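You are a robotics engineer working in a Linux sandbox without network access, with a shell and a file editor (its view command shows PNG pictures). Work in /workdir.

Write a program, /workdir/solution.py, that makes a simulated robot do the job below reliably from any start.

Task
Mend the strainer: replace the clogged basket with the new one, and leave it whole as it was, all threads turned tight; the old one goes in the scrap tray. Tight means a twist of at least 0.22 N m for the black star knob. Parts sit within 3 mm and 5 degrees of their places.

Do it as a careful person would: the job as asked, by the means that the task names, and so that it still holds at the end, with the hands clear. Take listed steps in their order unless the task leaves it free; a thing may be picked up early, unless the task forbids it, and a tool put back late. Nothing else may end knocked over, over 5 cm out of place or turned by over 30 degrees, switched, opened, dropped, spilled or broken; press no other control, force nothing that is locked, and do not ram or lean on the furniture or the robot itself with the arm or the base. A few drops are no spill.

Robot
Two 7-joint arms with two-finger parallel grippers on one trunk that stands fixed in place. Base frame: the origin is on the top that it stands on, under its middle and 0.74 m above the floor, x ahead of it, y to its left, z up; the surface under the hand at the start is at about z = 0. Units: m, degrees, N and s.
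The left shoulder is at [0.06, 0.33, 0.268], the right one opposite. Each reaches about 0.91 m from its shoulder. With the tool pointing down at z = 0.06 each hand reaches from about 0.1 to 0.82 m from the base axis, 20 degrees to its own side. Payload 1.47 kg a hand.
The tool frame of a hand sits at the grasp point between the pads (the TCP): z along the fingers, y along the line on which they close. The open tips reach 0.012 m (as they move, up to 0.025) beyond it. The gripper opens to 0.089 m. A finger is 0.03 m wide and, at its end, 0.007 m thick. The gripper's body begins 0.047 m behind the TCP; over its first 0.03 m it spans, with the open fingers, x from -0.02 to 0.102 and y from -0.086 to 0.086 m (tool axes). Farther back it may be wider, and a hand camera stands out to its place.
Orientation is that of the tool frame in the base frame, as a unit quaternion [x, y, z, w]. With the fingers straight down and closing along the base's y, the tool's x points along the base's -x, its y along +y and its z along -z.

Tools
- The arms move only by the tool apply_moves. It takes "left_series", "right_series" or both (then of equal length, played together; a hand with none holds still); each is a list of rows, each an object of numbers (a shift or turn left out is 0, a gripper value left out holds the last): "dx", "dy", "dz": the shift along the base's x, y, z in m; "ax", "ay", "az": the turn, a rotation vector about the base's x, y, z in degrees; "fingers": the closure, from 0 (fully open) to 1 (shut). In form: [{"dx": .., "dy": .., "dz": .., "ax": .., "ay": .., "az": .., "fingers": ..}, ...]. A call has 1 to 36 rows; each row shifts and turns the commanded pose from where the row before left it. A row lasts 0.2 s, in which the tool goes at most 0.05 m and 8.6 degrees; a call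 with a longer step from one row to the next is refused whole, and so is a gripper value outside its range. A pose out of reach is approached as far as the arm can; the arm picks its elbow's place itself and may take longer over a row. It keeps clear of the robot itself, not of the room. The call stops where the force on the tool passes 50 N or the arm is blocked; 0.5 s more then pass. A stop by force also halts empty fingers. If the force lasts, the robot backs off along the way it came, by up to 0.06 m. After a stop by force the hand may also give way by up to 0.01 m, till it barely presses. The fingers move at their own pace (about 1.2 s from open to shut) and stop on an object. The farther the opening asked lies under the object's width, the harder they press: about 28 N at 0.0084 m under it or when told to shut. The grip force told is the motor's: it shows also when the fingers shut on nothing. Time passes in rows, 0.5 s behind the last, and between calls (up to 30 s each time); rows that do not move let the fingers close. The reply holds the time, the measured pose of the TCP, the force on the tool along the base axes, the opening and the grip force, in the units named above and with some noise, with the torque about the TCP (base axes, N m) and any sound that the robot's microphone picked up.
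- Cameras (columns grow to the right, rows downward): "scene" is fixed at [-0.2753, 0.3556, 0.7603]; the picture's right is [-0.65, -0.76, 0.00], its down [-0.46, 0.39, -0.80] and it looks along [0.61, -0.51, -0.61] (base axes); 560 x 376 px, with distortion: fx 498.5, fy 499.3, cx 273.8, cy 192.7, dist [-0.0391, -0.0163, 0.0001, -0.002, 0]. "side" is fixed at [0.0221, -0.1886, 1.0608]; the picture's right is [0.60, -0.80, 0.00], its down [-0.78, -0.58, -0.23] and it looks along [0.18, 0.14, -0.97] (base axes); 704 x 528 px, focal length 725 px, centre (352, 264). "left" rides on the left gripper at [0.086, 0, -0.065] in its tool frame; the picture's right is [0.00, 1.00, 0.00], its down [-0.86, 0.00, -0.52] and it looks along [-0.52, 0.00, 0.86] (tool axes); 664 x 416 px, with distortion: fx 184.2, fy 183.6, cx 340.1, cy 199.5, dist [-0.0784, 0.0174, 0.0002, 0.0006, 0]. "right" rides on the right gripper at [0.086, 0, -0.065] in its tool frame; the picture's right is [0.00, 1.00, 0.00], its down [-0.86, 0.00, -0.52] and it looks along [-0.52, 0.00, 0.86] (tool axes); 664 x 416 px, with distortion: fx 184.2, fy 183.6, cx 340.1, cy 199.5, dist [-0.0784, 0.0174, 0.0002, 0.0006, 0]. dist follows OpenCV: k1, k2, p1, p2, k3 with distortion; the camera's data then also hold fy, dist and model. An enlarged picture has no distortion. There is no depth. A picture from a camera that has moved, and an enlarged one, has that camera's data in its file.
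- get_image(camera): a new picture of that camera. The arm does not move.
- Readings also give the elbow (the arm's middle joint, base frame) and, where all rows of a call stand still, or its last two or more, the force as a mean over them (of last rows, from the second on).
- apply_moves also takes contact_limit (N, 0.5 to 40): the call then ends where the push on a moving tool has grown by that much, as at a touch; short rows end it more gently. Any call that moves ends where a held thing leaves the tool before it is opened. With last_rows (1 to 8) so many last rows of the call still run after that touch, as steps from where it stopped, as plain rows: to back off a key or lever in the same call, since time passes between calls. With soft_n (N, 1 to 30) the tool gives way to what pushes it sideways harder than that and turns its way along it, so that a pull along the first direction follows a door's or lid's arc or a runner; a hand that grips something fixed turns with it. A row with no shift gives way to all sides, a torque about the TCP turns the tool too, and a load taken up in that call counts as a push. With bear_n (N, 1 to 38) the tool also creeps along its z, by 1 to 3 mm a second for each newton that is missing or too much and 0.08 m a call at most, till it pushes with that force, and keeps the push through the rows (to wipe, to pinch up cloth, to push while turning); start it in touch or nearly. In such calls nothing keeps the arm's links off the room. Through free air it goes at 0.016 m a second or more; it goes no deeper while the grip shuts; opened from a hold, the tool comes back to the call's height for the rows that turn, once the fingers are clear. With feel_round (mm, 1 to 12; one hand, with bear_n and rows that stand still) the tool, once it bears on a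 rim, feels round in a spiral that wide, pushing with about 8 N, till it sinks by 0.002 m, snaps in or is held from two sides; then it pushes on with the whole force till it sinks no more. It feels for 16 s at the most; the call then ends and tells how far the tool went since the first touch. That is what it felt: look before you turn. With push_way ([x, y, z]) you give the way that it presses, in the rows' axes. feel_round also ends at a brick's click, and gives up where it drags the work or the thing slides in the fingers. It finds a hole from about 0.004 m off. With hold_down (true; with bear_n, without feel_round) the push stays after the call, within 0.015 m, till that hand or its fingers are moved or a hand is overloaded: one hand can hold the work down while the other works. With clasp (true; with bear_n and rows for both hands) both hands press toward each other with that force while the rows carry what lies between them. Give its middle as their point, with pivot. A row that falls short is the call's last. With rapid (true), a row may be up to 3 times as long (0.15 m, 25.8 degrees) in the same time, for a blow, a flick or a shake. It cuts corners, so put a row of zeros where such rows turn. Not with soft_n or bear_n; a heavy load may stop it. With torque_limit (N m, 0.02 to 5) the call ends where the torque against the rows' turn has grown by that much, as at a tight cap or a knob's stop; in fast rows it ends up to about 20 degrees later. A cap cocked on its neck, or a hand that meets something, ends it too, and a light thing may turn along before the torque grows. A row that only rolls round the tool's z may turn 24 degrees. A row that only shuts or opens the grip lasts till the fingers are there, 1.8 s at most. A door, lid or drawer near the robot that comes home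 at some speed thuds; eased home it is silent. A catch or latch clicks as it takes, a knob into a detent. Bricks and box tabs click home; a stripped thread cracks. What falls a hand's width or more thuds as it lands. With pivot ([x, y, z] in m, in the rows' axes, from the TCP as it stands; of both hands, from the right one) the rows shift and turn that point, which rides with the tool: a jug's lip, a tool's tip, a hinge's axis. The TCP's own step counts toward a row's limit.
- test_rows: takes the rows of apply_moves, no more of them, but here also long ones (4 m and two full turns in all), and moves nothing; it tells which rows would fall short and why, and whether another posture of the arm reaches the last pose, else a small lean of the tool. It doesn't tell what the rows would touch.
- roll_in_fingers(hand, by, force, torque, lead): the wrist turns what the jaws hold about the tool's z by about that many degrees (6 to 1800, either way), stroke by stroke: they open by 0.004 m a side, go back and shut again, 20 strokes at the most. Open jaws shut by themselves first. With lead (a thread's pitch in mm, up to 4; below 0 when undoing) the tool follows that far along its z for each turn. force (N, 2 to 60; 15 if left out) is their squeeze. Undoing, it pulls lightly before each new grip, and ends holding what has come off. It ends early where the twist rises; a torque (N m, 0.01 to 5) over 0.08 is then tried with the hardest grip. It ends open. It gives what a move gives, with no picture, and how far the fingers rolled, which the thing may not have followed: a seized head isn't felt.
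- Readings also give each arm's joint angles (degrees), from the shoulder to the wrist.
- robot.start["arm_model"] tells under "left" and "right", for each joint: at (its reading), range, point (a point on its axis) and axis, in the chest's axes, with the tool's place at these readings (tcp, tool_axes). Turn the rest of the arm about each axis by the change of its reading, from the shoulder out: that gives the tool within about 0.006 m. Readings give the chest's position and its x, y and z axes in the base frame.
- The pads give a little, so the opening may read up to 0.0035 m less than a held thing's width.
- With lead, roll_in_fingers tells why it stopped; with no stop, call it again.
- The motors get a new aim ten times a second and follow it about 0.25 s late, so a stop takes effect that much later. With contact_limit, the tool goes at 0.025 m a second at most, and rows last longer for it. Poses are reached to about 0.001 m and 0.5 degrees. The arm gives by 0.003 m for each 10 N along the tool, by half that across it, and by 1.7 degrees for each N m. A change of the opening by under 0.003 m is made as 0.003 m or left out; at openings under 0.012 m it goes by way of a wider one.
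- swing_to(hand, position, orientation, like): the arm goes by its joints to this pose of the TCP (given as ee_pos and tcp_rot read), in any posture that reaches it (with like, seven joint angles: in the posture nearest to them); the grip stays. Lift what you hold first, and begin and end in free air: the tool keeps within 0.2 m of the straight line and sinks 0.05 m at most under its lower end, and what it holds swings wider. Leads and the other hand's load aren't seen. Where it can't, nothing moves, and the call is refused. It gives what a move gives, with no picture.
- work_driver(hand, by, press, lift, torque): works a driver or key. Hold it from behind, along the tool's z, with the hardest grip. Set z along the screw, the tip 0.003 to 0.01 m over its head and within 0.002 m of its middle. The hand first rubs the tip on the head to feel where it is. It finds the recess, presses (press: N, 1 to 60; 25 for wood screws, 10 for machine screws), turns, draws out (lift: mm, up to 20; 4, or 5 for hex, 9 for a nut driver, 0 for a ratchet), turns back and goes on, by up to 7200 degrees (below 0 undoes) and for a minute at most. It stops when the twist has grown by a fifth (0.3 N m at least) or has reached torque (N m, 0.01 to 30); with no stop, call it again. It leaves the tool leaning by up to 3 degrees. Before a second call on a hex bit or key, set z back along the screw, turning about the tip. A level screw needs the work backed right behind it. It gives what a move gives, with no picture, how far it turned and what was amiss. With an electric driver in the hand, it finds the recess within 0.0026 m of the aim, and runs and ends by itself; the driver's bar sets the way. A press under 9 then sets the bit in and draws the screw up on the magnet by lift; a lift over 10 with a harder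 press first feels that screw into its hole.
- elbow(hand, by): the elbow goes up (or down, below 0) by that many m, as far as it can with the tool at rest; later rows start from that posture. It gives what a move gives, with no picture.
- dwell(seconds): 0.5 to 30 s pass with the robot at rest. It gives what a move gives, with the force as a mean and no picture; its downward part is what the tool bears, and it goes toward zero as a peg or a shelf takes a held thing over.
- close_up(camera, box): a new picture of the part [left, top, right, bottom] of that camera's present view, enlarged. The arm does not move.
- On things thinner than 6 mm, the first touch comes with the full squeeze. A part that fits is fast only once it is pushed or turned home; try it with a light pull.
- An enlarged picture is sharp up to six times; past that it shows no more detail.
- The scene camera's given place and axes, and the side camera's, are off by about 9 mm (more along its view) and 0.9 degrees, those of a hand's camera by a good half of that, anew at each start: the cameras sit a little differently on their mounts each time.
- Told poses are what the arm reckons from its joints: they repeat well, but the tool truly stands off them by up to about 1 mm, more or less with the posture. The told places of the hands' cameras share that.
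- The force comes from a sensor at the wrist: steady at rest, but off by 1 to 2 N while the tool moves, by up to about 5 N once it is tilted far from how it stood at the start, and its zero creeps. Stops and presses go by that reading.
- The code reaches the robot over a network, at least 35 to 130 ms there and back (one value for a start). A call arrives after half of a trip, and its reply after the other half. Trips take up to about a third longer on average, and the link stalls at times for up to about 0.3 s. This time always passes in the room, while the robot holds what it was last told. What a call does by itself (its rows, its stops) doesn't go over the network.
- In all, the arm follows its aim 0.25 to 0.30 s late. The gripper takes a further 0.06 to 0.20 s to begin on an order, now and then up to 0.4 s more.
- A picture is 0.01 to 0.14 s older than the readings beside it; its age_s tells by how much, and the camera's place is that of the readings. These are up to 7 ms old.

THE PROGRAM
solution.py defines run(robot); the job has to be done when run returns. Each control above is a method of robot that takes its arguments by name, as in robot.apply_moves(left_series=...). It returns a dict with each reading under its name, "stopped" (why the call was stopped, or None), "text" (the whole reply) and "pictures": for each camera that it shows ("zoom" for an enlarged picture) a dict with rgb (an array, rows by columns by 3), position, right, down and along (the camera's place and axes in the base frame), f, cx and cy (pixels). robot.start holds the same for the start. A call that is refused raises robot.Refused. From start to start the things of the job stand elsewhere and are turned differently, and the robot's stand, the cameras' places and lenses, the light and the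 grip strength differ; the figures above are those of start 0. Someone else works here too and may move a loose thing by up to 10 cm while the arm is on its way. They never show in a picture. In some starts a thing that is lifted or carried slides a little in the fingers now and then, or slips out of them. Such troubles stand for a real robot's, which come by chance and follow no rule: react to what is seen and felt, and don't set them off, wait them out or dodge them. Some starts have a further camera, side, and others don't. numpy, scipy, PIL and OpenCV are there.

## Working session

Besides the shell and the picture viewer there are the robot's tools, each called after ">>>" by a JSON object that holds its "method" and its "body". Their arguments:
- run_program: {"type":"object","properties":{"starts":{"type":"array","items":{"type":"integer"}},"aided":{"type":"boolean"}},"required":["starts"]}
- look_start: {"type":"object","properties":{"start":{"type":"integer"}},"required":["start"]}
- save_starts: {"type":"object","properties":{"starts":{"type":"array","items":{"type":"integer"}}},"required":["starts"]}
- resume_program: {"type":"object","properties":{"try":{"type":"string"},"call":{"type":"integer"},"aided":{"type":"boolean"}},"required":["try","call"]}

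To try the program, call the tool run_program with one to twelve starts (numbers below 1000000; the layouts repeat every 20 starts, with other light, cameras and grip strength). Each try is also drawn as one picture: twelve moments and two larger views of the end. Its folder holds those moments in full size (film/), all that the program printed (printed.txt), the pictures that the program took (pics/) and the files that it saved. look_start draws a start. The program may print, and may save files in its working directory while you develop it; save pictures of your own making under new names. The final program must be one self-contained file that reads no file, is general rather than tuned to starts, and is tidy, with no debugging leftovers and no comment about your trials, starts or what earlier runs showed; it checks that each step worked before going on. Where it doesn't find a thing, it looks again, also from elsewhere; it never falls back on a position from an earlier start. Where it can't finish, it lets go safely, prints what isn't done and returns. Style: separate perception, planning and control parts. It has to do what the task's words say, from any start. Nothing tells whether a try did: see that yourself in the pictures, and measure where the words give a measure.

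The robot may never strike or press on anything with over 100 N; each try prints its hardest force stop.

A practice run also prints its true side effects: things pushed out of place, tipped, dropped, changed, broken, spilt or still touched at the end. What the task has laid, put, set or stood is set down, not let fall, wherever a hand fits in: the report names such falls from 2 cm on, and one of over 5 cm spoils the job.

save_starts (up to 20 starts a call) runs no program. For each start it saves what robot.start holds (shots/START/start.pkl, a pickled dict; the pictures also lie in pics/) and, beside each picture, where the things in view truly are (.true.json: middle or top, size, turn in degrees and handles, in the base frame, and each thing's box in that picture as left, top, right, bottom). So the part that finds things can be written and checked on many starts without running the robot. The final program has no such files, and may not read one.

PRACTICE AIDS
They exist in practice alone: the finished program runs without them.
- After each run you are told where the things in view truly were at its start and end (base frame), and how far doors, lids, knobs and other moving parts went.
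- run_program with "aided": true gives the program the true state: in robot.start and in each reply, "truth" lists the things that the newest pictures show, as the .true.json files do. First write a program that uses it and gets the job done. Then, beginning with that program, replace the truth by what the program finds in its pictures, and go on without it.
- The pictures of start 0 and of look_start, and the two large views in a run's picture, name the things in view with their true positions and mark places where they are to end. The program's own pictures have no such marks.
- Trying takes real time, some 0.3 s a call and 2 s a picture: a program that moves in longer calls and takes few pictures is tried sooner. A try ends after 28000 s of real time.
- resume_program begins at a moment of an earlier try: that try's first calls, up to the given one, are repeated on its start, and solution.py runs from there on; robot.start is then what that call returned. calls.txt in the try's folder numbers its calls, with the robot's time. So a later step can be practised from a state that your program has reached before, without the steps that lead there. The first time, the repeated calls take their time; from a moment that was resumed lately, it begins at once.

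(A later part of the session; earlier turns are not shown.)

```bash
cd /workdir && cat src/3_planning.py
```

```text
# ----------------------------------------------------------------------------------------------
# Planning: grips, places and routes. Choices are lists of (cost, tool pose), the cheapest first.
# ----------------------------------------------------------------------------------------------

FLANGE, WRIST_OFFSET, UPPER_ARM, FOREARM, LINK_RADIUS = 0.247, 0.076, 0.298, 0.351, 0.06
TRUNK_FRONT = 0.1
TWIST_RANGE = 160
LEAN_RANGE = (-30, 60)
LEANS = (0, -15, 15, -30, 30, 45, 60)
SELF_RIGHTING = 20
ALL_YAWS = np.arange(0, 360, 15)
HEADROOM = 0.025
LOOKOUT_HEIGHT, SWING_HEIGHT = 0.30, 0.42
IMPOSSIBLE = 100
REGRIP_COST, DRAG_COST = 2.5, 2.0
DRAG_LIFT = 0.003
WORST_CROWDING = 14


def cheapest_first(choices):
    return sorted((choice for choice in choices if choice[0] < IMPOSSIBLE), key=lambda choice: choice[0])


def least_cost(choices):
    return choices[0][0] if choices else IMPOSSIBLE


def effort(start, end):
    """A small cost that favours the nearer of two choices that are otherwise alike."""
    return level_distance(start.p, end.p) + np.linalg.norm(turn_between(start.R, end.R)) / 400


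def kinship(one, other):
    """The cost of turning the hand as it was turned at a bump, or only of closing along the same line."""
    return 2 * ramp(np.linalg.norm(turn_between(one, other)), 70, 20) + 3 * ramp(abs(one[:, 1] @ other[:, 1]), 0.7, 0.95)


@cache
def hand_points(gap):
    """Points on the outside of the hand (tool frame); the first eight are the finger tips."""
    tip, both = finger_tip(gap), np.array([-1, 1])
    return np.vstack([lattice(0.012 * both, [*gap / 2 * both, *(gap / 2 + 0.008) * both], [tip]),
                      lattice(0.018 * both, (gap / 2 + 0.035) * both, [tip - 0.035]),
                      lattice(0.02 * both, steps(0.084, 0.021), [-0.047]),
                      lattice([0.05, 0.075, 0.1], 0.02 * both, [-0.047]),
                      lattice([0.1], 0.02 * both, [-0.09]),
                      *[0.045 * CIRCLE[::4] - back * UP for back in (0.09, 0.14, 0.19, 0.24)]])


@cache
def outline_points(kind):
    edges = shape_of(kind).edges[:, :3]
    outline = np.unique(np.round(edges / 0.012), axis=0, return_index=True)[1]
    return edges[outline[::1 + len(outline) // 60]]


def loaded_points(part, held):
    return np.vstack([hand_points(opening_for(part.grip_width)), held(outline_points(part.kind))])


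def arm_points(shoulder, positions, rotation):
    """For each TCP position, points under the arm's links, and how far the wrist is from the shoulder."""
    axis = rotation[:, 2]
    flange = positions - FLANGE * axis - shoulder
    wrist = flange - WRIST_OFFSET * unit(flange - (flange @ axis)[:, None] * axis)
    stretch = np.linalg.norm(wrist, axis=1, keepdims=True)
    along = np.clip((UPPER_ARM ** 2 - FOREARM ** 2 + stretch ** 2) / (2 * stretch), -UPPER_ARM, UPPER_ARM)
    way = unit(wrist)
    elbow = along * way + np.sqrt(UPPER_ARM ** 2 - along ** 2) * unit(UP - way[:, 2:] * way)
    links = [0.7 * elbow] + [elbow + share * (wrist - elbow) for share in np.linspace(0, 1, 8)]
    return np.stack(links, axis=1) + shoulder - LINK_RADIUS * UP, stretch[:, 0]


@cache
def robot_body(side):
    """The trunk, this arm's pedestal and the other arm at rest."""
    return [(Shape(drum(0.03, 0, 0.6, ANY)), Pose())] + [
        (Shape(drum(*((0.06, 0, 0.33) if name == side else (0.11, 0, 1.0)), ANY)), Pose(shoulder * (1 - UP)))
        for name, shoulder in SHOULDERS.items()]


def home_pose(side):
    return tool_pose(SHOULDERS[side] * [1, 0.9, 0] + [0.27, 0, SWING_HEIGHT], 0)


def contorted(side, tool, joints, elbow):
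    """Whether the arm has left the posture that the plans count on: wrist bent down, elbow high."""
    planned = arm_points(SHOULDERS[side], tool.p[None], tool.R)[0][0, 1] + LINK_RADIUS * UP
    return joints[5] < 0 or elbow[2] < planned[2] - 0.06


def swing_starts(side, tool):
    """High poses from which the arm may swing home by its joints."""
    places = [home_pose(side).p, tool.at_height(SWING_HEIGHT).p, (home_pose(side).p + tool.at_height(SWING_HEIGHT).p) / 2]
    return [(0, tool_pose(place, yaw, lean)) for place in places for yaw, lean in ((0, 0), (tool.yaw, 0), (tool.yaw, tool.lean))]


def standing(pose):
    return pose.tilt < 20


def lying(pose):
    return 20 <= pose.tilt <= 160


def grip_width(part, pose):
    return part.grip_width if standing(pose) else 2 * part.radius


def opening_for(width):
    return min(round(width + 0.025, 3), FULL_GAP)


def open_gap(part, pose):
    return opening_for(grip_width(part, pose))


def grip_pose(part, pose, yaw, lean=0):
    """The tool pose that has the part between the pads, with the tips clear of what it rests on."""
    rotation = tool_pose(0 * UP, yaw, lean).R
    height, depth = (part.grip, PAD_MIDDLE) if standing(pose) else (part.waist, PAD_MIDDLE / 2)
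    tool = Pose(pose(height * UP) - depth * rotation[:, 2], rotation)
    floor = pose(shape_of(part.kind).edges[:, :3])[:, 2].min() + part.ledge * standing(pose)
    return tool.raised(max(0, floor + 0.002 - tool(hand_points(grip_width(part, pose))[:8])[:, 2].min()))


def upright_lean(held):
    """The lean of the tool at which the held part is upright."""
    return np.degrees(np.arctan2(held.axis[0], -held.axis[2]))


def way_to_set_down(part, held):
    """The tool's lean, and the part's tilt thereafter, for the most upright way in which it stays."""
    wanted = upright_lean(held)
    for tilt in (0, *FALLEN_TILTS.get(part.kind, ())):
        lean = wanted - np.sign(wanted) * tilt
        if abs(lean - np.clip(lean, *LEAN_RANGE)) < SELF_RIGHTING:
            break
    return np.clip(lean, *LEAN_RANGE), tilt


def squared_in_hand(part, pose, tool):
    """The part's pose in the tool frame once the fingers have shut on it and centred it."""
    held, height = tool.inverse() @ pose, part.grip if standing(pose) else part.waist
    return Pose(held(height * UP) * [1, 0, 1], tool_pose(0 * UP, 0, upright_lean(held)).R.T) @ Pose(-height * UP)


def seat_yaws(part, site):
    """The tool's yaws over the strainer: along the bar, or with the hand between the studs."""
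    return site.yaw + (np.array([0, 180]) if part is BAR else np.arange(45, 360, 90))


def grip_yaws(part, pose):
    if lying(pose):
        return heading(pose.axis) + np.array([0, 180])
    return ALL_YAWS if part.kind in ROUND_KINDS else pose.yaw + np.arange(0, 360, 180 if part is BAR else 60)


def grip_options(part, pose, yaws, leans):
    """The grips on a part; those with which a fallen one can be set upright come cheaper."""
    for yaw, lean in product(yaws, leans):
        tool = grip_pose(part, pose, yaw, lean)
        held = tool.inverse() @ pose
        final_lean, tilt = way_to_set_down(part, held)
        yield abs(lean) / 40 + (abs(upright_lean(held) - final_lean) + tilt) / 20, tool


def spare_holds(part, pose):
    """Other ways to pinch a lying part, towards its ends or end to end: (tool pose, width)."""
    yaws, points = grip_yaws(part, pose), pose(shape_of(part.kind).edges[:, :3])
    tools = [grip_pose(part, pose, yaw).shifted(offset * toward(yaw)) for yaw in yaws for offset in steps(0.072, 0.018)]
    for tool in tools + [grip_pose(part, pose, yaw + 90, lean) for yaw in yaws for lean in LEANS]:
        x, y, _ = tool.inverse()(points).T
        middle, whole = y[np.abs(x) < 0.008], y[np.abs(x) < 0.018]
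        if len(middle) and np.ptp(whole) < min(np.ptp(middle) + 0.003, FULL_GAP - 0.012):
            yield tool.shifted(tool.R[:, 1] * (whole.max() + whole.min()) / 2), np.ptp(whole)


class Planner:
    """Weighs the poses and routes of one arm among the obstacles."""
    MARGINS = {0.005: 3.0, 0.02: 1.0, 0.04: 0.3}

    def __init__(self, ground, things, side):
        self.ground, self.side, self.shoulder = ground, side, SHOULDERS[side]
        self.top = np.maximum(ground.height, ground.relief(things))
        solid = np.maximum(self.top, ground.relief(robot_body(side)))
        self.maps = [(self.grown(solid, margin), weight) for margin, weight in self.MARGINS.items()]

    def grown(self, heights, margin):
        size = 2 * round(margin / self.ground.CELL) + 1
        return cv2.dilate(heights, cv2.getStructuringElement(cv2.MORPH_ELLIPSE, (size, size)))

    def azimuth(self, position):
        return heading((position - self.shoulder).T)

    def costs(self, positions, rotation, points):
        """For each TCP position, the cost of crowding the obstacles and of nearing the arm's limits."""
        links, stretch = arm_points(self.shoulder, positions, rotation)
        body = np.concatenate([positions[:, None] + points @ rotation.T, links], axis=1)
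        cells = self.ground.cells(body)
        crowding = sum(weight * np.sqrt(ramp(heights[cells] - body[..., 2], 0.001, 0.02).sum(axis=1))
                       for heights, weight in self.maps)
        twist = np.abs(wrap(heading(rotation[:, 0]) - self.azimuth(positions)))
        forearm = links[:, -1] - links[:, 1]
        hinge = unit(np.cross(UP, links[:, -1] - self.shoulder))
        bend = np.degrees(np.arctan2(np.sum(np.cross(forearm, rotation[:, 2]) * hinge, axis=1), forearm @ rotation[:, 2]))
        strain = 2 * ramp(stretch, 0.59, 0.645) ** 2 + 8 * ramp(stretch, 0.22, 0.1) + 4 * ramp(bend, 35, 10) + twist / 500
        repeats = sum((np.linalg.norm(positions - bump.p, axis=1) < 0.025) * kinship(bump.R, rotation)
                      for bump in self.ground.bumps)
        return (crowding + strain + repeats
                + IMPOSSIBLE * ((stretch > 0.642) | (twist > TWIST_RANGE) | (crowding > WORST_CROWDING)))

    def cost(self, tool, points):
        return self.costs(tool.p[None], tool.R, points)[0]

    def grips(self, part, pose, yaws, leans):
        hand = hand_points(open_gap(part, pose))
        return cheapest_first((cost + self.cost(tool, hand), tool) for cost, tool in grip_options(part, pose, yaws, leans))

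    def drags(self, part, pose):
        """Ways to draw a part to where it can be gripped, with the cost of that: (cost, tool pose, width, shift)."""
        shifts = np.array([length * toward(angle) for length in (0.03, 0.06, 0.1) for angle in range(0, 360, 30)])
        grips = np.min([cost + self.costs(tool.p + shifts, tool.R, hand_points(open_gap(part, pose)))
                        for cost, tool in grip_options(part, pose, grip_yaws(part, pose), LEANS)], axis=0)
        choices = []
        for tool, width in spare_holds(part, pose):
            hand = hand_points(opening_for(width))
            moving = np.vstack([hand, (tool.inverse() @ pose)(outline_points(part.kind))])
            way = sum(self.costs(tool.p + DRAG_LIFT * UP + shifts * k / 3, tool.R, moving) for k in (1, 2, 3)) / 6
            total = self.cost(tool, hand) + abs(tool.lean) / 40 + way + 5 * np.linalg.norm(shifts, axis=1) + grips
            choices.append((total.min(), tool, width, shifts[total.argmin()]))
        return cheapest_first(choices)

    def placings(self, part, held, places, costs, yaws):
        """The tool poses that set the held part down at the places: upright, or ready to be set so."""
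        (lean, tilt), points, choices = way_to_set_down(part, held), loaded_points(part, held), []
        for yaw in yaws:
            rotation = tool_pose(0 * UP, yaw, lean).R
            rest = resting(shape_of(part.kind), rotation @ held.R)
            positions = places + rest.p - rotation @ held.p
            total = costs + self.costs(positions, rotation, points)
            if tilt:
                again = grip_pose(part, rest, heading(rest.axis), LEAN_RANGE[0])
                total += np.minimum(self.costs(places + again.p, again.R, hand_points(FULL_GAP)), WORST_CROWDING)
            choices += [(total[i], Pose(positions[i], rotation)) for i in np.argsort(total)[:1]]
        return cheapest_first(choices)

    def room(self, places):
        """How far the bare table reaches round each place."""
        return ndimage.distance_transform_edt(self.top < 0.01)[self.ground.cells(places)] * self.ground.CELL

    def lookouts(self, point, twist):
        """Tool poses from which the camera looks down on the point, as nearly as the arm gets there."""
        offsets = lattice(steps(0.36, 0.04), steps(0.36, 0.04), [0])
        positions = np.array([point[0], point[1], LOOKOUT_HEIGHT]) + offsets
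        unseen, points, choices = self.grown(self.ground.height, 0.02) > self.ground.LEVELS[-1], hand_points(FULL_GAP), []
        for extra in (0, -30, 30):
            rotation = tool_pose(0 * UP, self.azimuth(point) + twist + extra).R
            over_unseen = unseen[self.ground.cells(positions[:, None] + points @ rotation.T)].any(axis=1)
            total = self.costs(positions, rotation, points) + 25 * np.linalg.norm(offsets, axis=1) + 8 * over_unseen
            choices += [(total[i] + abs(extra) / 60, Pose(positions[i], rotation)) for i in np.argsort(total)[:40:8]]
        return cheapest_first(choices)

    def strokes(self, knob, pose):
        """The spans of yaw through which the hand can turn a knob: (cost, lowest yaw, span)."""
        azimuth = self.azimuth(pose.p)
        yaws = azimuth + wrap(pose.yaw - azimuth, 60) + steps(180, 10)
        costs = np.array([self.cost(grip_pose(knob, pose, yaw), hand_points(open_gap(knob, pose)))
                          + IMPOSSIBLE * (abs(yaw - azimuth) > TWIST_RANGE) for yaw in yaws])
        return cheapest_first((costs[i:i + 1 + span // 10].max() + (240 - span) / 80, yaws[i], span)
                              for span in (240, 180, 120) for i in range(0, len(yaws) - span // 10, 6))

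    def routes(self, start, end, points):
        """Ways to a clear height over the end, each of them a lift and a flight that keeps low.

        A leaning hand comes upright for a long twist.
        """
        first, last = (np.array([self.azimuth(tool.p), level_distance(tool.p, self.shoulder),
                                 wrap(tool.yaw - self.azimuth(tool.p)), tool.lean]) for tool in (start, end))
        count = 2 + int(level_distance(start.p, end.p) / 0.02 + np.abs(last - first)[2:].max() / 8)
        even = np.linspace(0, 1, count)
        early, late = np.clip(2 * even, 0, 1), np.clip(2 * even - 1, 0, 1)
        heights, choices = self.grown(self.top, 0.025), []
        for travel, turning, penalty in ((even, even, 0), (late, early, 0.5), (early, late, 0.5)):
            values = first + (last - first) * np.column_stack([travel, travel, turning, turning])
            values[:, 3] *= 1 - ramp(abs(last[2] - first[2]), 45, 100) * ramp(np.abs(turning - 0.5), 0.5, 0.2)
            poses = [tool_pose(self.shoulder * (1 - UP) + radius * toward(azimuth), azimuth + twist, lean)
                     for azimuth, radius, twist, lean in values]
            needs = np.array([(heights[self.ground.cells(body)] - body[:, 2]).max() + HEADROOM
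                              for body in (pose(points) for pose in poses)])
            needs = np.maximum(needs, start.p[2] + even * min(end.p[2] - start.p[2], 0))
            needs[-1] = max(needs[-1], end.p[2])
            apart = np.abs(np.subtract.outer(np.arange(count), np.arange(count)))
            levels = (needs - 0.03 * np.maximum(apart - 1, 0)).max(axis=1)
            flight = [pose.at_height(level) for pose, level in zip(poses, levels)]
            cost = penalty + 10 * levels.mean() + max(self.cost(pose, points) % IMPOSSIBLE for pose in flight)
            choices.append((cost, [[start.at_height(levels[0])], [*flight, end.at_height(needs[-1])]]))
        return [legs for _, legs in cheapest_first(choices)]


class Goal:
    """Where a part is to be set down and by which hands.

    The tool may lean by max_lean for it, and the part may touch down too early by slack.
    """
    sides, yaws, max_lean, slack = tuple(SHOULDERS), ALL_YAWS, 180, 0.012

    def __init__(self, scene, part):
        self.scene, self.part, self.misses, self.stopovers = scene, part, 0, []

    @property
    def regrip_cost(self):
        return REGRIP_COST * (1 + len(self.stopovers))

    def obstacles(self):
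        return self.scene.things(self.part)

    def note_miss(self, tool, place):
        self.misses += 1
        self.scene.ground.bumps.append(tool)

    def wants_new_grip(self):
        """After two misses with one grip, the part is better set down and taken anew."""
        wanted = self.misses >= 2
        self.misses *= not wanted
        return wanted

    def placings(self, side, held):
        if side not in self.sides or abs(upright_lean(held)) > self.max_lean:
            return []
        planner = Planner(self.scene.ground, self.obstacles(), side)
        return planner.placings(self.part, held, *self.places(planner), self.yaws)

    def prospects(self):
        """The cost of setting the part down, for each hand and lean that it may be taken with."""
        return {(side, lean): abs(lean) / 40 + least_cost(self.placings(
            side, grip_pose(self.part, Pose(), 0, lean).inverse())) for side in SHOULDERS for lean in LEANS}

    def direct_placings(self, side, held):
        """The placings that are no worse than taking the part anew in another way."""
        limit = min(self.prospects().values()) + self.regrip_cost
        return [choice for choice in self.placings(side, held) if choice[0] < limit]


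class SeatGoal(Goal):
    max_lean, slack = 12, 0.0025

    def __init__(self, scene, part, side):
        super().__init__(scene, part)
        self.sides, self.yaws, self.place = (side,), seat_yaws(part, scene.site), scene.seat(part).p

    def obstacles(self):
        return self.scene.things(self.part, strainer=False)

    def places(self, planner):
        return self.place[None], np.zeros(1)

    def reached(self):
        return self.part in self.scene.felt_home and self.scene.seated(self.part)


class StudGoal(SeatGoal):
    """A knob goes on where the thread begins, with the wrist wound up for the first stroke."""
    max_lean = 3

    def __init__(self, scene, knob, side, yaw):
        super().__init__(scene, knob, side)
        self.yaws, self.place[2] = [yaw], THREAD_START


class TrayGoal(Goal):
    max_lean = 50

    def places(self, planner):
        offsets = lattice(steps(0.03, 0.015), steps(0.02, 0.01), [TRAY_FLOOR])
        return self.scene.poses[TRAY](offsets), 20 * np.linalg.norm(offsets, axis=1)

    def obstacles(self):
        return self.scene.things(self.part, TRAY)

    def reached(self):
        middle = self.scene.poses[self.part](self.part.height / 2 * UP)
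        return self.scene.over_tray(middle, -0.015) and middle[2] < TRAY_SIZE[2] + 0.01


class TableGoal(Goal):
    """A free place near the strainer, from which these hands can take the part again."""

    def __init__(self, scene, part, takers, tried=()):
        super().__init__(scene, part)
        self.takers, self.tried = takers, tried

    def places(self, planner):
        places = self.scene.site(lattice(steps(0.36, 0.02), steps(0.36, 0.02), [0]))
        room = planner.room(places) - min(self.part.radius, 0.06)
        costs = (6 * np.linalg.norm(places - self.scene.seat(self.part).p * (1 - UP), axis=1)
                 + 6 * ramp(room, 0.06, 0) ** 2 + IMPOSSIBLE * (self.scene.over_tray(places) | (places[:, 0] < TRUNK_FRONT)))
        for side in self.takers:
            reach = np.linalg.norm((places - SHOULDERS[side])[:, :2], axis=1)
            costs += 3 * ramp(reach, 0.58, 0.70) + 3 * ramp(reach, 0.32, 0.22)
        for place in self.tried:
            costs += 3 * ramp(np.linalg.norm(places - place, axis=1), 0.12, 0.04)
        best = np.argsort(costs)[:300]
        return places[best], costs[best]

    def note_miss(self, tool, place):
        self.scene.ground.block(Shape(drum(self.part.radius, 0, 0.04, ANY)), Pose(place))

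    def prospects(self):
        return dict.fromkeys(product(SHOULDERS, LEANS), 0)

    def direct_placings(self, side, held):
        return self.placings(side, held)

    def reached(self):
        return not self.scene.on_strainer(self.part)


def choose_grips(scene, part, goal, sides, busy_side):
    """The hand to take the part with, and its grips, with a view to where the part has to go."""
    pose, mounted = scene.poses[part], scene.on_strainer(part)
    prospects = goal.prospects()
    by_regrip = min(prospects.values()) + goal.regrip_cost
    yaws, leans = (seat_yaws(part, scene.site), [0]) if mounted else (grip_yaws(part, pose), LEANS)
    choices = {}
    for side in sides:
        planner = Planner(scene.ground, scene.things(part, strainer=not mounted), side)
        choices[side] = cheapest_first(
            (cost + (side != busy_side) + min(prospects[side, round(tool.lean)], by_regrip) * standing(pose), tool)
            for cost, tool in planner.grips(part, pose, yaws, leans))
    side = min(sides, key=lambda name: least_cost(choices[name]))
    return side, choices[side]


def choose_drags(scene, part, busy_side):
    """The ways to draw a part clear that beat gripping it where it is: (cost, side, tool pose, width, shift)."""
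    pose = scene.poses[part]
    if scene.on_strainer(part) or not (lying(pose) or part is BAR):
        return []
    planners = [Planner(scene.ground, scene.things(part), side) for side in SHOULDERS]
    at_once = min(least_cost(planner.grips(part, pose, grip_yaws(part, pose), LEANS)) for planner in planners)
    return cheapest_first((cost + (planner.side != busy_side), planner.side, *drag) for planner in planners
                          for cost, *drag in planner.drags(part, pose) if cost + DRAG_COST < at_once)


def choose_main_side(scene):
    """The hand that works on the strainer."""
    def cost(side):
        planner = Planner(scene.ground, scene.things(strainer=False), side)
        total = sum(least_cost(planner.strokes(knob, scene.seat(knob))) for knob in KNOBS)
        total += least_cost(planner.grips(OLD_BASKET, scene.seat(OLD_BASKET), seat_yaws(OLD_BASKET, scene.site), [0]))
        for part in {NEW_BASKET, TRAY} & set(scene.poses):
            planner = Planner(scene.ground, scene.things(part), side)
            total += min(least_cost(planner.grips(NEW_BASKET, scene.poses[part], ALL_YAWS, [0])), REGRIP_COST)
        return total

    return min(SHOULDERS, key=cost)


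def search_lookouts(centre):
    """(point, twist) for a search that begins at the centre and widens."""
    return [(centre, twist) for twist in (0, 130, -130)] + [
        (centre + 0.25 * toward(angle), twist) for angle in range(0, 360, 90) for twist in (-80, 80)]
```

```bash
cd /workdir && cat src/5_job.py; cat dev/hooks.py
```

```text
# ----------------------------------------------------------------------------------------------
# Control: the steps of the work, each with its checks
# ----------------------------------------------------------------------------------------------

STRAINER_SPOTTED, PART_SPOTTED, CALIBRATED = 0.17, 0.38, 0.5
SEEN, SEEN_IN_HAND, SEEN_BETWEEN_FINGERS = 0.4, 0.27, 0.25
WORK_CENTRE = np.array([0.35, 0.0, 0.0])
ATTEMPTS = 14
DEEPEST_SEAT = 0.03
INSPECTION_TWISTS = ((-70, 70), (135, 0, -135))
SNUG_TORQUE, TIGHT_TORQUE = 0.1, 0.22
THREAD_TURN = (THREAD_START - KNOBS[0].seat[2]) / THREAD_PITCH * 360


class Worker:
    def __init__(self, robot):
        self.arms = {side: Arm(robot, side) for side in SHOULDERS}
        self.views = [arm.first_view for arm in self.arms.values()]
        self.arm, self.main, self.scene = self.arms['right'], None, None
        self.missing, self.strokes, self.false_alarms = [], {}, Counter()

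    # Getting about

    def planner(self):
        return Planner(self.scene.ground, self.scene.things(self.arm.load), self.arm.side)

    def fly(self, choices, gap=None, then=()):
        """Goes to a clear height over the first choice that the arm can reach, and gives it."""
        arm, planner = self.arm, self.planner()
        start = arm.tool
        points = loaded_points(arm.load, arm.held) if arm.load else np.vstack(
            [hand_points(round(width, 3)) for width in (arm.gap, gap or arm.gap)])
        for _, tool in cheapest_first((cost + effort(start, tool), tool) for cost, tool in choices)[:16]:
            for lift, flight in planner.routes(start, tool, points):
                if arm.reaches([*lift, *flight, tool, *then]):
                    arm.follow([lift, flight], gap)
                    return tool
        return None

    def approach(self, choices, gap=None, then=()):
        """Like fly, but a contorted arm is first straightened if it has some way to go."""
        arm = self.arm
        if choices and arm.contorted and min(effort(arm.tool, tool) + cost for cost, tool in choices) > choices[0][0] + 0.06:
            self.go_home()
        return self.fly(choices, gap, then)

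    def go_home(self):
        if self.fly(swing_starts(self.arm.side, self.arm.tool)):
            self.arm.swing_home()

    def engage(self, side):
        """Lets this arm take over from the other."""
        if self.arm.side != side:
            self.go_home()
            self.arm.swing_to_rest()
            self.arm = self.arms[side]
            self.arm.swing_home()
        if not self.arm.calibrated:
            self.calibrate()

    def back_off(self):
        with suppress(Setback):
            if not self.arm.load:
                self.arm.set_gap(self.arm.gap + 0.02)
            self.arm.follow([[self.arm.tool.raised(0.05)]])

    def keep_trying(self, step, *arguments):
        """Repeats a step till it tells that it is done, searching for whatever gets lost."""
        last = None
        for _ in range(ATTEMPTS):
            try:
                while self.missing:
                    self.search(self.missing[-1])
                    self.missing.pop()
                if step(*arguments):
                    return
            except Setback as setback:
                last = setback
                if isinstance(setback, Lost):
                    self.note_loss(setback.part)
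                self.back_off()
        raise Trouble(last or 'it was tried too often')

    def note_loss(self, part):
        if part is self.arm.load:
            self.scene.poses[part] = upright(self.arm.tool.p * (1 - UP))
            self.arm.release(0.02)
        if part not in self.missing:
            self.missing.append(part)

    # Looking

    def survey(self):
        for arm in sorted(self.arms.values(), key=lambda arm: abs(arm.tool.p[1])):
            arm.swing_home()
        self.scene = Scene(self.spot_strainer())
        self.map_table()
        self.main = choose_main_side(self.scene)
        self.arm = self.arms[self.main]
        next(arm for arm in self.arms.values() if arm is not self.arm).swing_to_rest()
        self.scene.set_site(self.calibrate())
        self.map_table()
        for part in (TRAY, NEW_BASKET):
            if part not in self.scene.poses:
                self.search(part)
        return True

    def spot_strainer(self):
        for angle in (0, 110, -220):
            for arm in self.arms.values():
                if angle:
                    arm.play(roll_rows(angle))
                self.views.append(arm.view())
            found = candidates('strainer', self.views, WORK_CENTRE, 0.6)
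            if found and found[0][0] > STRAINER_SPOTTED:
                return found[0][1]
        raise Trouble('the strainer is nowhere to be seen')

    def map_table(self):
        scene = self.scene
        for arm in self.arms.values():
            arm.lens.table_colour = table_colour([view for view in self.views if view.lens is arm.lens], scene.site)
        for part in (TRAY, NEW_BASKET):
            found = candidates(part.kind, self.views, scene.site.p, 0.6, scene.things(part))
            if found and found[0][0] > PART_SPOTTED:
                scene.poses[part] = found[0][1]
        scene.ground = Ground(self.views, scene.site, scene.things())

    def calibrate(self):
        """Looks at the strainer from three sides; gives its pose as this arm's camera has it."""
        arm, site, parts = self.arm, self.scene.site, self.scene.showing()
        for twists in ((-110, 0, 110), (130, 20, -90)):
            views = []
            for twist in twists:
                if self.approach(self.planner().lookouts(site.p, twist)):
                    self.views.append(arm.view())
                    views.append(arm.zoom(site(strainer_shape(parts).edges[:, :3]), 0.025))
            if len(views) > 1:
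                score, site = calibrate(views, site, parts)
                if score > CALIBRATED:
                    arm.calibrated = True
                    return site
        raise Trouble('the strainer could not be measured')

    def zoom_on(self, part, pose, margin):
        return self.arm.zoom(pose(shape_of(part.kind).edges[:, :3]), margin)

    def in_the_way(self, part):
        """What may hide the part from the camera."""
        arm = self.arm
        load = [(shape_of(arm.load.kind), arm.tool @ arm.held)] if arm.load not in (None, part) else []
        return self.scene.things(part, arm.load) + load

    def look(self, part, reach=0.012, least=SEEN):
        """Measures the part where it is thought to be; one that is hard to make out gets more credit."""
        pose = self.scene.poses[part]
        score, pose = measure_resting(part.kind, pose, [self.zoom_on(part, pose, reach + 0.005)],
                                      self.in_the_way(part), reach)
        if score < least * 0.6 ** self.false_alarms[part]:
            raise Lost(part)
        if score > SEEN:
            self.scene.poses[part] = pose

    def look_at_load(self):
        """Measures how the load sits in the fingers, and tells whether that could be seen."""
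        arm, part = self.arm, self.arm.load
        score, held = measure_held(part.kind, arm.held, self.zoom_on(part, arm.tool @ arm.held, 0.012),
                                   self.in_the_way(part))
        if score > SEEN_IN_HAND:
            arm.held = held
        return score > SEEN_IN_HAND

    def close_looks(self, spot, margin, twists):
        """Enlarged views of a spot from several sides."""
        return [self.arm.zoom(spot[None], margin) for twist in twists
                if self.approach(self.planner().lookouts(spot, twist))]

    def search(self, part):
        scene = self.scene
        last = scene.poses.get(part)
        for score, pose in self.sightings(part, (last or scene.site).p * (1 - UP)):
            if score > SEEN:
                if last and np.linalg.norm(pose.p - last.p) < 0.005:
                    self.false_alarms[part] += 1
                scene.poses[part] = pose
                scene.ground.clear(scene.things(self.arm.load))
                return
        raise Trouble(f'the {part.name} is nowhere to be seen')

    def sightings(self, part, centre):
        """Looks at one place after another where the part may be, the likeliest first: (likeness, pose)."""
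        scene, shape, others, inspected = self.scene, shape_of(part.kind), self.in_the_way(part), []
        if part.seat and level_distance(centre, scene.seat(part).p) < 0.05:
            views = self.close_looks(scene.seat(part)(shape.middle), shape.reach + 0.02, INSPECTION_TWISTS[0])
            if views:
                yield identify_seated(part.kind, scene.seat(part), views, others)
        for number, (point, twist) in enumerate(search_lookouts(centre)):
            leads = scene.hiding_places() if number == 3 and part.seat else []
            if self.approach(self.planner().lookouts(point, twist)):
                view = self.arm.view()
                spots = newcomers(view, scene.ground, others + robot_body(self.arm.side), point, 0.55)[:2] + [
                    pose.p for score, pose in candidates(part.kind, [view], point, 0.45, others)[:2]
                    if score > PART_SPOTTED and number]
                leads += [(spot, 0.02 + shape.reach / 2) for spot in spots]
            for spot, reach in leads:
                before = sum(level_distance(spot, other) < 0.025 for other in inspected)
                if before < len(INSPECTION_TWISTS):
                    inspected.append(spot)
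                    views = self.close_looks(spot + shape.reach / 2 * UP, shape.reach + reach, INSPECTION_TWISTS[before])
                    if views:
                        yield identify(part.kind, spot, reach, views, others)

    # Taking and setting down

    def fetch(self, part, goal):
        scene = self.scene
        sides = [self.main] if scene.on_strainer(part) else list(SHOULDERS)
        looked_from = None
        self.draw_clear(part)
        for _ in range(6):
            side, choices = choose_grips(scene, part, goal, sides, self.arm.side)
            self.engage(side)
            tool = self.approach(choices, open_gap(part, scene.poses[part]))
            if tool is None:
                sides.remove(side)
                if not sides:
                    raise Trouble(f'the {part.name} is out of reach')
            elif looked_from and level_distance(tool.p, looked_from.p) < 0.015:
                self.take(part, tool, grip_width(part, scene.poses[part]))
                self.arm.load, self.arm.held = part, squared_in_hand(part, scene.poses[part], self.arm.tool)
                return
            else:
                self.look(part)
                looked_from = tool
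        raise Setback(f'the {part.name} would not keep still')

    def draw_clear(self, part):
        """If a part is hemmed in, pinches it wherever the fingers fit and draws it a little way over the table."""
        for _, side, tool, width, shift in choose_drags(self.scene, part, self.arm.side)[:4]:
            self.engage(side)
            arm = self.arm
            if self.approach([(0, tool)], opening_for(width), [tool.shifted(shift)]):
                self.take(part, tool, width)
                arm.follow([[tool.raised(DRAG_LIFT)]])
                arm.feel_to(arm.tool.shifted(shift), 8)
                arm.feel_to(arm.tool.raised(-DRAG_LIFT), 5)
                arm.release(opening_for(width))
                self.scene.poses[part] = self.scene.poses[part].shifted((arm.tool.p - tool.p) * (1 - UP))
                return

    def take(self, part, tool, width):
        """Goes down round the part, makes sure that it is still there, and shuts the fingers."""
        arm = self.arm
        arm.feel_to(tool, 8)
        self.look(part, 0.004, SEEN_BETWEEN_FINGERS)
        if arm.tool.p[2] > tool.p[2] + 0.005:
            self.scene.ground.bumps.append(tool)
            raise Setback(f'the hand met something on its way to the {part.name}')
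        arm.set_gap(0)
        if abs(arm.gap - width) > 0.007:
            raise Lost(part)
        self.false_alarms[part] = 0
        self.scene.felt_home.discard(part)

    def set_down(self, goal):
        """Lowers the load on to the goal, still gripped; tells whether this grip allowed that."""
        arm, part = self.arm, self.arm.load
        if not self.approach(goal.direct_placings(arm.side, arm.held)):
            return False
        if isinstance(goal, TrayGoal):
            self.look(TRAY)
        if not self.look_at_load() and not isinstance(goal, TableGoal):
            return False
        tool = self.approach(goal.direct_placings(arm.side, arm.held))
        if tool is None:
            return False
        wanted = tool @ arm.held
        arm.feel_to(tool.raised(-0.004), 5)
        if isinstance(goal, SeatGoal) and goal.slack < arm.tool.p[2] - tool.p[2] < DEEPEST_SEAT:
            arm.feel_round()
        if arm.tool.p[2] > tool.p[2] + goal.slack:
            self.look_at_load()
            if (arm.tool @ arm.held).p[2] > wanted.p[2] + goal.slack:
                goal.note_miss(tool, wanted.p)
                raise Setback(f'the {part.name} would not go down into its place')
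        self.scene.poses[part] = wanted if not standing(wanted) else upright(wanted.p, wanted.yaw)
        return True

    def let_go(self, part):
        """Opens the fingers, rises, and makes sure that the part stands where it was put."""
        self.arm.release(opening_for(self.arm.gap + 0.002))
        self.approach([(0, self.arm.tool)])
        if not standing(self.scene.poses[part]):
            raise Lost(part)
        self.look(part, 0.006)

    def advance(self, part, goal):
        """Does the next thing that brings the part to its goal; tells whether it is there."""
        if not self.arm.load:
            if goal.reached():
                return True
            if part in KNOBS and self.scene.on_strainer(part):
                self.unscrew(part)
            else:
                self.fetch(part, goal)
        if goal.wants_new_grip() or not self.set_down(goal):
            if not self.set_down(TableGoal(self.scene, part, goal.sides, goal.stopovers)):
                raise Trouble(f'there is no free place for the {part.name}')
            goal.stopovers.append(self.scene.poses[part].p)
        elif isinstance(goal, SeatGoal):
            if isinstance(goal, StudGoal):
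                self.run_down(part)
            self.scene.felt_home.add(part)
        self.let_go(part)
        return False

    # Turning the knobs

    def take_knob(self, knob, to_tighten):
        """Grips a knob on its stud, at the start of a stroke."""
        scene = self.scene
        for looked in (False, True):
            pose = scene.poses[knob]
            if level_distance(pose.p, scene.seat(knob).p) < 0.004:
                pose = upright(scene.seat(knob).at_height(pose.p[2]).p, pose.yaw)
            planner = Planner(scene.ground, scene.things(strainer=False), self.main)
            for _, low, span in planner.strokes(knob, pose)[:8]:
                sweep = [grip_pose(knob, pose, yaw) for yaw in low + np.arange(0, span + 1, 60)]
                sweep = sweep[::-1] if to_tighten else sweep
                if self.approach([(0, sweep[0])], open_gap(knob, pose), sweep):
                    self.strokes[knob] = (low, span)
                    break
            else:
                raise Trouble(f'the hand has no room to turn the {knob.name}')
            if not looked:
                self.look(knob, 0.006)
        self.take(knob, sweep[0], knob.grip_width)
        scene.poses[knob] = pose

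    def unscrew(self, knob):
        """Turns the knob, stroke by stroke, till it comes off at a light pull."""
        self.engage(self.main)
        arm = self.arm
        self.take_knob(knob, to_tighten=False)
        span, position = self.strokes[knob][1], grip_pose(knob, self.scene.poses[knob], 0).p
        for _ in range(int(1.6 * THREAD_TURN / span)):
            position = position + span / 360 * THREAD_PITCH * UP
            arm.play([*roll_rows(span, span / 360 * THREAD_PITCH), STILL, STILL])
            weight = arm.reading('wrist_force')[2]
            arm.play([{'dz': 0.003}, STILL, STILL, STILL])
            if weight - arm.reading('wrist_force')[2] < 3:
                if not arm.feel_to(arm.tool.raised(0.006), 6):
                    arm.load, arm.held = knob, grip_pose(knob, Pose(), 0).inverse()
                    return
            arm.play([{'dz': -0.003}])
            arm.regrip(-span, position)
        raise Setback(f'the {knob.name} would not come off')

    def run_down(self, knob):
        """Turns the gripped knob down its stud, stroke by stroke, till it is snug."""
        arm, (low, span) = self.arm, self.strokes[knob]
        seat, turned = self.scene.seat(knob), 0
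        arm.load = None
        arm.play([{'dz': -0.001}])
        for _ in range(int(1.6 * THREAD_TURN / span)):
            stroke = (arm.tool.yaw - low + 30) % 360 - 30
            snug = arm.play(roll_rows(-stroke, -stroke / 360 * THREAD_PITCH), torque_limit=SNUG_TORQUE)
            left = (arm.tool.yaw - low + 30) % 360 - 30
            turned += stroke - left
            if snug and turned > 0.8 * THREAD_TURN:
                self.scene.poses[knob] = upright(seat.p, arm.tool.yaw)
                return
            foot = seat.raised(max(THREAD_TURN - turned, 0) / 360 * THREAD_PITCH)
            arm.regrip(60 * ((span - left + 6) // 60), grip_pose(knob, foot, 0).p)
        raise Lost(knob)

    def tighten(self, knob):
        """Turns a snug knob on in small steps; tells whether the twist grew to the torque wanted."""
        arm = self.arm
        self.take_knob(knob, to_tighten=True)
        left, twists, tight = self.strokes[knob][1], [0.0] * 8, False
        while left > 0 and not tight:
            step = 4 if max(twists[-3:]) > SNUG_TORQUE else 8
            arm.play([*roll_rows(-step), STILL, STILL])
            left -= step
            twists.append(arm.reading('torque')[2])
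            tight = np.mean(twists[-3:]) > 1.6 * TIGHT_TORQUE or np.mean(twists[-8:]) > 1.2 * TIGHT_TORQUE
        self.scene.poses[knob] = upright(self.scene.seat(knob).p, arm.tool.yaw)
        self.let_go(knob)
        return tight and self.scene.seated(knob)

    # The steps of the job

    def take_off(self, part):
        self.keep_trying(self.advance, part, TableGoal(self.scene, part, [self.main]))

    def scrap(self, part):
        self.keep_trying(self.advance, part, TrayGoal(self.scene, part))

    def put_on(self, part):
        goal = (StudGoal(self.scene, part, self.main, sum(self.strokes[part])) if part in KNOBS
                else SeatGoal(self.scene, part, self.main))
        self.keep_trying(self.advance, part, goal)

    def make_tight(self, knob):
        self.keep_trying(self.tighten, knob)

    def withdraw(self):
        """Sets down whatever is still held, and takes the hand out of the way."""
        arm = self.arm
        if self.main is None:
            return
        with suppress(Setback, Trouble):
            if arm.load and self.set_down(TableGoal(self.scene, arm.load, [])):
                arm.release(FULL_GAP)
        self.back_off()
        with suppress(Setback):
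            self.go_home()


# ----------------------------------------------------------------------------------------------
# The job
# ----------------------------------------------------------------------------------------------

def run(robot):
    worker = Worker(robot)
    steps_left = [('look over the table', partial(worker.keep_trying, worker.survey))]
    for words, step, parts in (('take the {} off', worker.take_off, (*KNOBS, BAR, BELL, PLUG)),
                               ('put the {} in the scrap tray', worker.scrap, (OLD_BASKET,)),
                               ('put the {} in its place', worker.put_on, (NEW_BASKET, PLUG, BELL, BAR, *KNOBS)),
                               ('tighten the {}', worker.make_tight, KNOBS)):
        steps_left += [(words.format(part.name), partial(step, part)) for part in parts]
    try:
        while steps_left:
            steps_left[0][1]()
            steps_left.pop(0)
        print('The strainer is mended, and the clogged basket is in the scrap tray.')
    except (Trouble, Setback, robot.Refused) as trouble:
        print(f'Stopped: {trouble}. Not done: {"; ".join(words for words, _ in steps_left)}.')
    worker.withdraw()


# ---- dev hooks (not in the final file) ----
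import time as _time, pickle as _pickle, traceback as _tb
np.set_printoptions(precision=4, suppress=True, linewidth=220)
_LOG = open('log.txt', 'w'); _S = dict(n=0, t=0, truth=[], robot=None, depth=0)
def _log(*a): print(f"{_S['n']:4d} {_S['t']:6.1f}", ' ' * _S['depth'], *a, file=_LOG, flush=True)
_NAMES = {'knob': 'knob', 'bar': 'clamp bar', 'bell': 'bell', 'plug': 'plug', 'old basket': 'clogged', 'new basket': 'new basket', 'tray': 'tray'}
class _Spy:
    def __init__(s, r): s._r = r; s.start = r.start; s.Refused = r.Refused
    def __getattr__(s, name):
        def call(**k):
            _S['n'] += 1
            try: r = getattr(s._r, name)(**k)
            except s._r.Refused as e: _log('REFUSED', name, str(e)[:200]); raise
            if r.get('clock') is not None: _S['t'] = r['clock']
            if 'truth' in r and r.get('pictures'): _S['truth'] = r['truth']
            ex = [l for l in r['text'].split('\n') if any(w in l for w in ('out of reach', 'fall short', 'sound', 'heard'))]
            if r.get('stopped') or ex: _log('  .', name, (r.get('stopped') or '')[:110], '|', ' / '.join(ex)[:170])
            return r
        return call
def _err(kind, pose):
    L = [t for t in _S['truth'] if _NAMES[kind] in t['name'] and 'centre' in t]
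    if not L: return ''
    h = {'knob': .022, 'bar': .012, 'bell': .108, 'plug': .035, 'tray': .04}.get(kind, .072); c = pose(h / 2 * UP)
    t = min(L, key=lambda t: np.linalg.norm(c - t['centre']))
    return f"err {((c - t['centre']) * 1000).round(1)} ttilt {t['tilt']}"
def _ps(p): return f'{p.p} yaw {p.yaw:.0f} tilt {p.tilt:.0f}'
def _wrapf(name, after):
    f = globals()[name]
    def g(*a, **k):
        t = _time.process_time(); r = f(*a, **k); after(r, _time.process_time() - t, *a, **k); return r
    globals()[name] = g
def _vs(view):
    pic, lens, tool, gap = view.source
    return dict(pic=pic, mount=(lens.mount.p, lens.mount.R), table=lens.table_colour, tool=(tool.p, tool.R), gap=gap)
def _save(tag, kind, pose, views, **more):
    w = _S['w']; sc = w.scene
    _pickle.dump(dict(kind=kind, pose=(pose.p, pose.R), views=[_vs(v) for v in views], truth=_S['truth'], site=(sc.site.p, sc.site.R), part=_S.get('part'),
        ground=(sc.ground.height * 500).astype(np.uint8), poses={p.name: (q.p, q.R) for p, q in sc.poses.items()}, load=w.arm.load and w.arm.load.name, **more), open(f"m_{_S['n']}_{tag}.pkl", 'wb'))
_wi = Worker.__init__
def _init(s, robot): _wi(s, robot); _S['w'] = s
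Worker.__init__ = _init
_itw = Worker.in_the_way
def _in_the_way(s, part): _S['part'] = part.name; return _itw(s, part)
Worker.in_the_way = _in_the_way
def _a_rest(r, dt, kind, pose, views, others, *a, **k):
    if _S.get('quiet'): return
    _log('  rest', kind, f'{r[0]:.2f}', _ps(r[1]), _err(kind, r[1]))
    if r[0] < .45: _save('rest', kind, pose, views)
def _a_held(r, dt, kind, held, view, others):
    _log('  held', kind, f'{r[0]:.2f}', 'moved', ((r[1].p - held.p) * 1000).round(1), f'lean {upright_lean(r[1]):.1f}', _err(kind, view.tool @ r[1]))
    if r[0] < .33: _save('held', kind, held, [view])
_wrapf('measure_resting', _a_rest); _wrapf('measure_held', _a_held)
_idf, _ids = identify, identify_seated
def identify(kind, spot, reach, views, others):
    t = _time.process_time(); _S['quiet'] = 1; r = _idf(kind, spot, reach, views, others); _S['quiet'] = 0
    _log('  identify', kind, f'{_time.process_time() - t:.0f}s', f'{r[0]:.2f}', _ps(r[1]), _err(kind, r[1])); _save('id', kind, Pose(spot), views, reach=reach); return r
def identify_seated(kind, seat, views, others):
    _S['quiet'] = 1; r = _ids(kind, seat, views, others); _S['quiet'] = 0
    _log('  seated', kind, f'{r[0]:.2f}', _ps(r[1]), _err(kind, r[1])); _save('seat', kind, seat, views); return r
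def _a_new(r, dt, view, ground, known, centre, reach):
    _log('  new', [p[:2].round(3).tolist() for p in r[:3]], 'truth', [(t['centre'], t['tilt']) for t in _S['truth'] if _NAMES[{p.name: p for p in (*KNOBS, BAR, BELL, PLUG, OLD_BASKET, NEW_BASKET, TRAY)}[_S['part']].kind] in t['name'] and 'centre' in t])
    _save('new', '', Pose(centre), [view])
_wrapf('newcomers', _a_new)
_wrapf('candidates', lambda r, dt, kind, *a, **k: _log('  cand', kind, f'{dt:.1f}s', [(round(float(s), 2), p.p[:2].round(3).tolist(), round(p.tilt)) for s, p in r[:3]]))
_wrapf('calibrate', lambda r, dt, views, *a: _log('  calib', f'{r[0]:.2f}', _ps(r[1]), (views[0].lens.mount.p * 1000).round(1), _err('bar', r[1].raised(.152))))
_wrapf('choose_drags', lambda r, dt, *a: r and _log('  drags', f'{dt:.1f}s', [(round(float(c), 1), s, round(t.yaw), round(t.lean), round(float(w), 3), d[:2].round(2).tolist()) for c, s, t, w, d in r[:2]]))
_wrapf('choose_main_side', lambda r, dt, *a: _log('  main', r))
_wrapf('choose_grips', lambda r, dt, *a: _log('  grips', r[0], f'{dt:.1f}s', [(round(float(c), 1), round(t.yaw), round(t.lean)) for c, t in r[1][:3]]))
def _wrapm(cls, name, after=None, before=True):
    f = getattr(cls, name)
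    def g(self, *a, **k):
        if before: _log(name, *[getattr(x, 'name', type(x).__name__ if isinstance(x, Goal) else x) for x in a if isinstance(x, (Part, Goal, str))])
        _S['depth'] += 1
        try: r = f(self, *a, **k)
        except (Setback, Trouble) as e:
            if not hasattr(e, 'told'): e.told = 1; _log('!!', type(e).__name__, str(e)[:150])
            raise
        finally: _S['depth'] -= 1
        if after: after(self, r, *a, **k)
        return r
    setattr(cls, name, g)
for _n in ('take_off', 'scrap', 'put_on', 'make_tight', 'search', 'fetch', 'set_down', 'unscrew', 'run_down', 'withdraw', 'let_go', 'calibrate', 'go_home'): _wrapm(Worker, _n)
def _post(a):
    j = a.reading('joint angles'); t = a.tool; d = a.reading('elbow')[2] - arm_points(SHOULDERS[a.side], t.p[None], t.R)[0][0, 1, 2] - .06
    return f'j {j[2]:.0f} {j[4]:.0f} {j[5]:.0f} e {d * 100:.0f}'
_wrapm(Arm, 'feel_round', lambda s, r: _log('  spiral', s.tool.p), False)
_wrapm(Worker, 'fly', lambda s, r, ch, *a, **k: _log('  at', s.arm.side, s.arm.tool.p, f'yaw {s.arm.tool.yaw:.0f} lean {s.arm.tool.lean:.0f}', 'NONE' if r is None else f'cost {[c for c, t in ch if t is r][0]:.1f}', _post(s.arm)), False)
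_wrapm(Worker, 'take', lambda s, r, *a: _log('  gap', s.arm.gap), False)
_wrapm(Worker, 'take_knob', lambda s, r, k, *a, **kw: _log('  stroke', np.round(s.strokes[k])), False)
_wrapm(Arm, 'feel_to', lambda s, r, pose, f: _log('  felt', r, 'dz', round((s.tool.p[2] - pose.p[2]) * 1000, 1), s.reading('wrist_force')), False)
def _a_play(s, r, rows, **k):
    if any(abs(x.get('az', 0)) > 10 or x.get('az') in (-4, -8) or x.get('dz') == .003 for x in rows) and not any('ax' in x for x in rows):
        _log('   ~', s.tool.p, f'{s.tool.yaw:.0f}', s.gap, s.reading('wrist_force'), s.reading('torque'))
_wrapm(Arm, 'play', _a_play, False)
def _a_map(s, r):
    G = s.scene.ground; im = cv2.applyColorMap((np.minimum(G.height / .28, 1) * 255).astype(np.uint8), cv2.COLORMAP_JET); im[G.height == 0] = 200; im[G.relief(s.scene.things()) > 0] = 0
    cv2.imwrite('ground.png', im[::-1, ::-1])
_wrapm(Worker, 'map_table', _a_map, False)
_run = run
def run(robot):
    try: _run(_Spy(robot))
    except Exception as e: _log(_tb.format_exc()); print("CRASH", repr(e)[:100])
    finally: _log('END')
```

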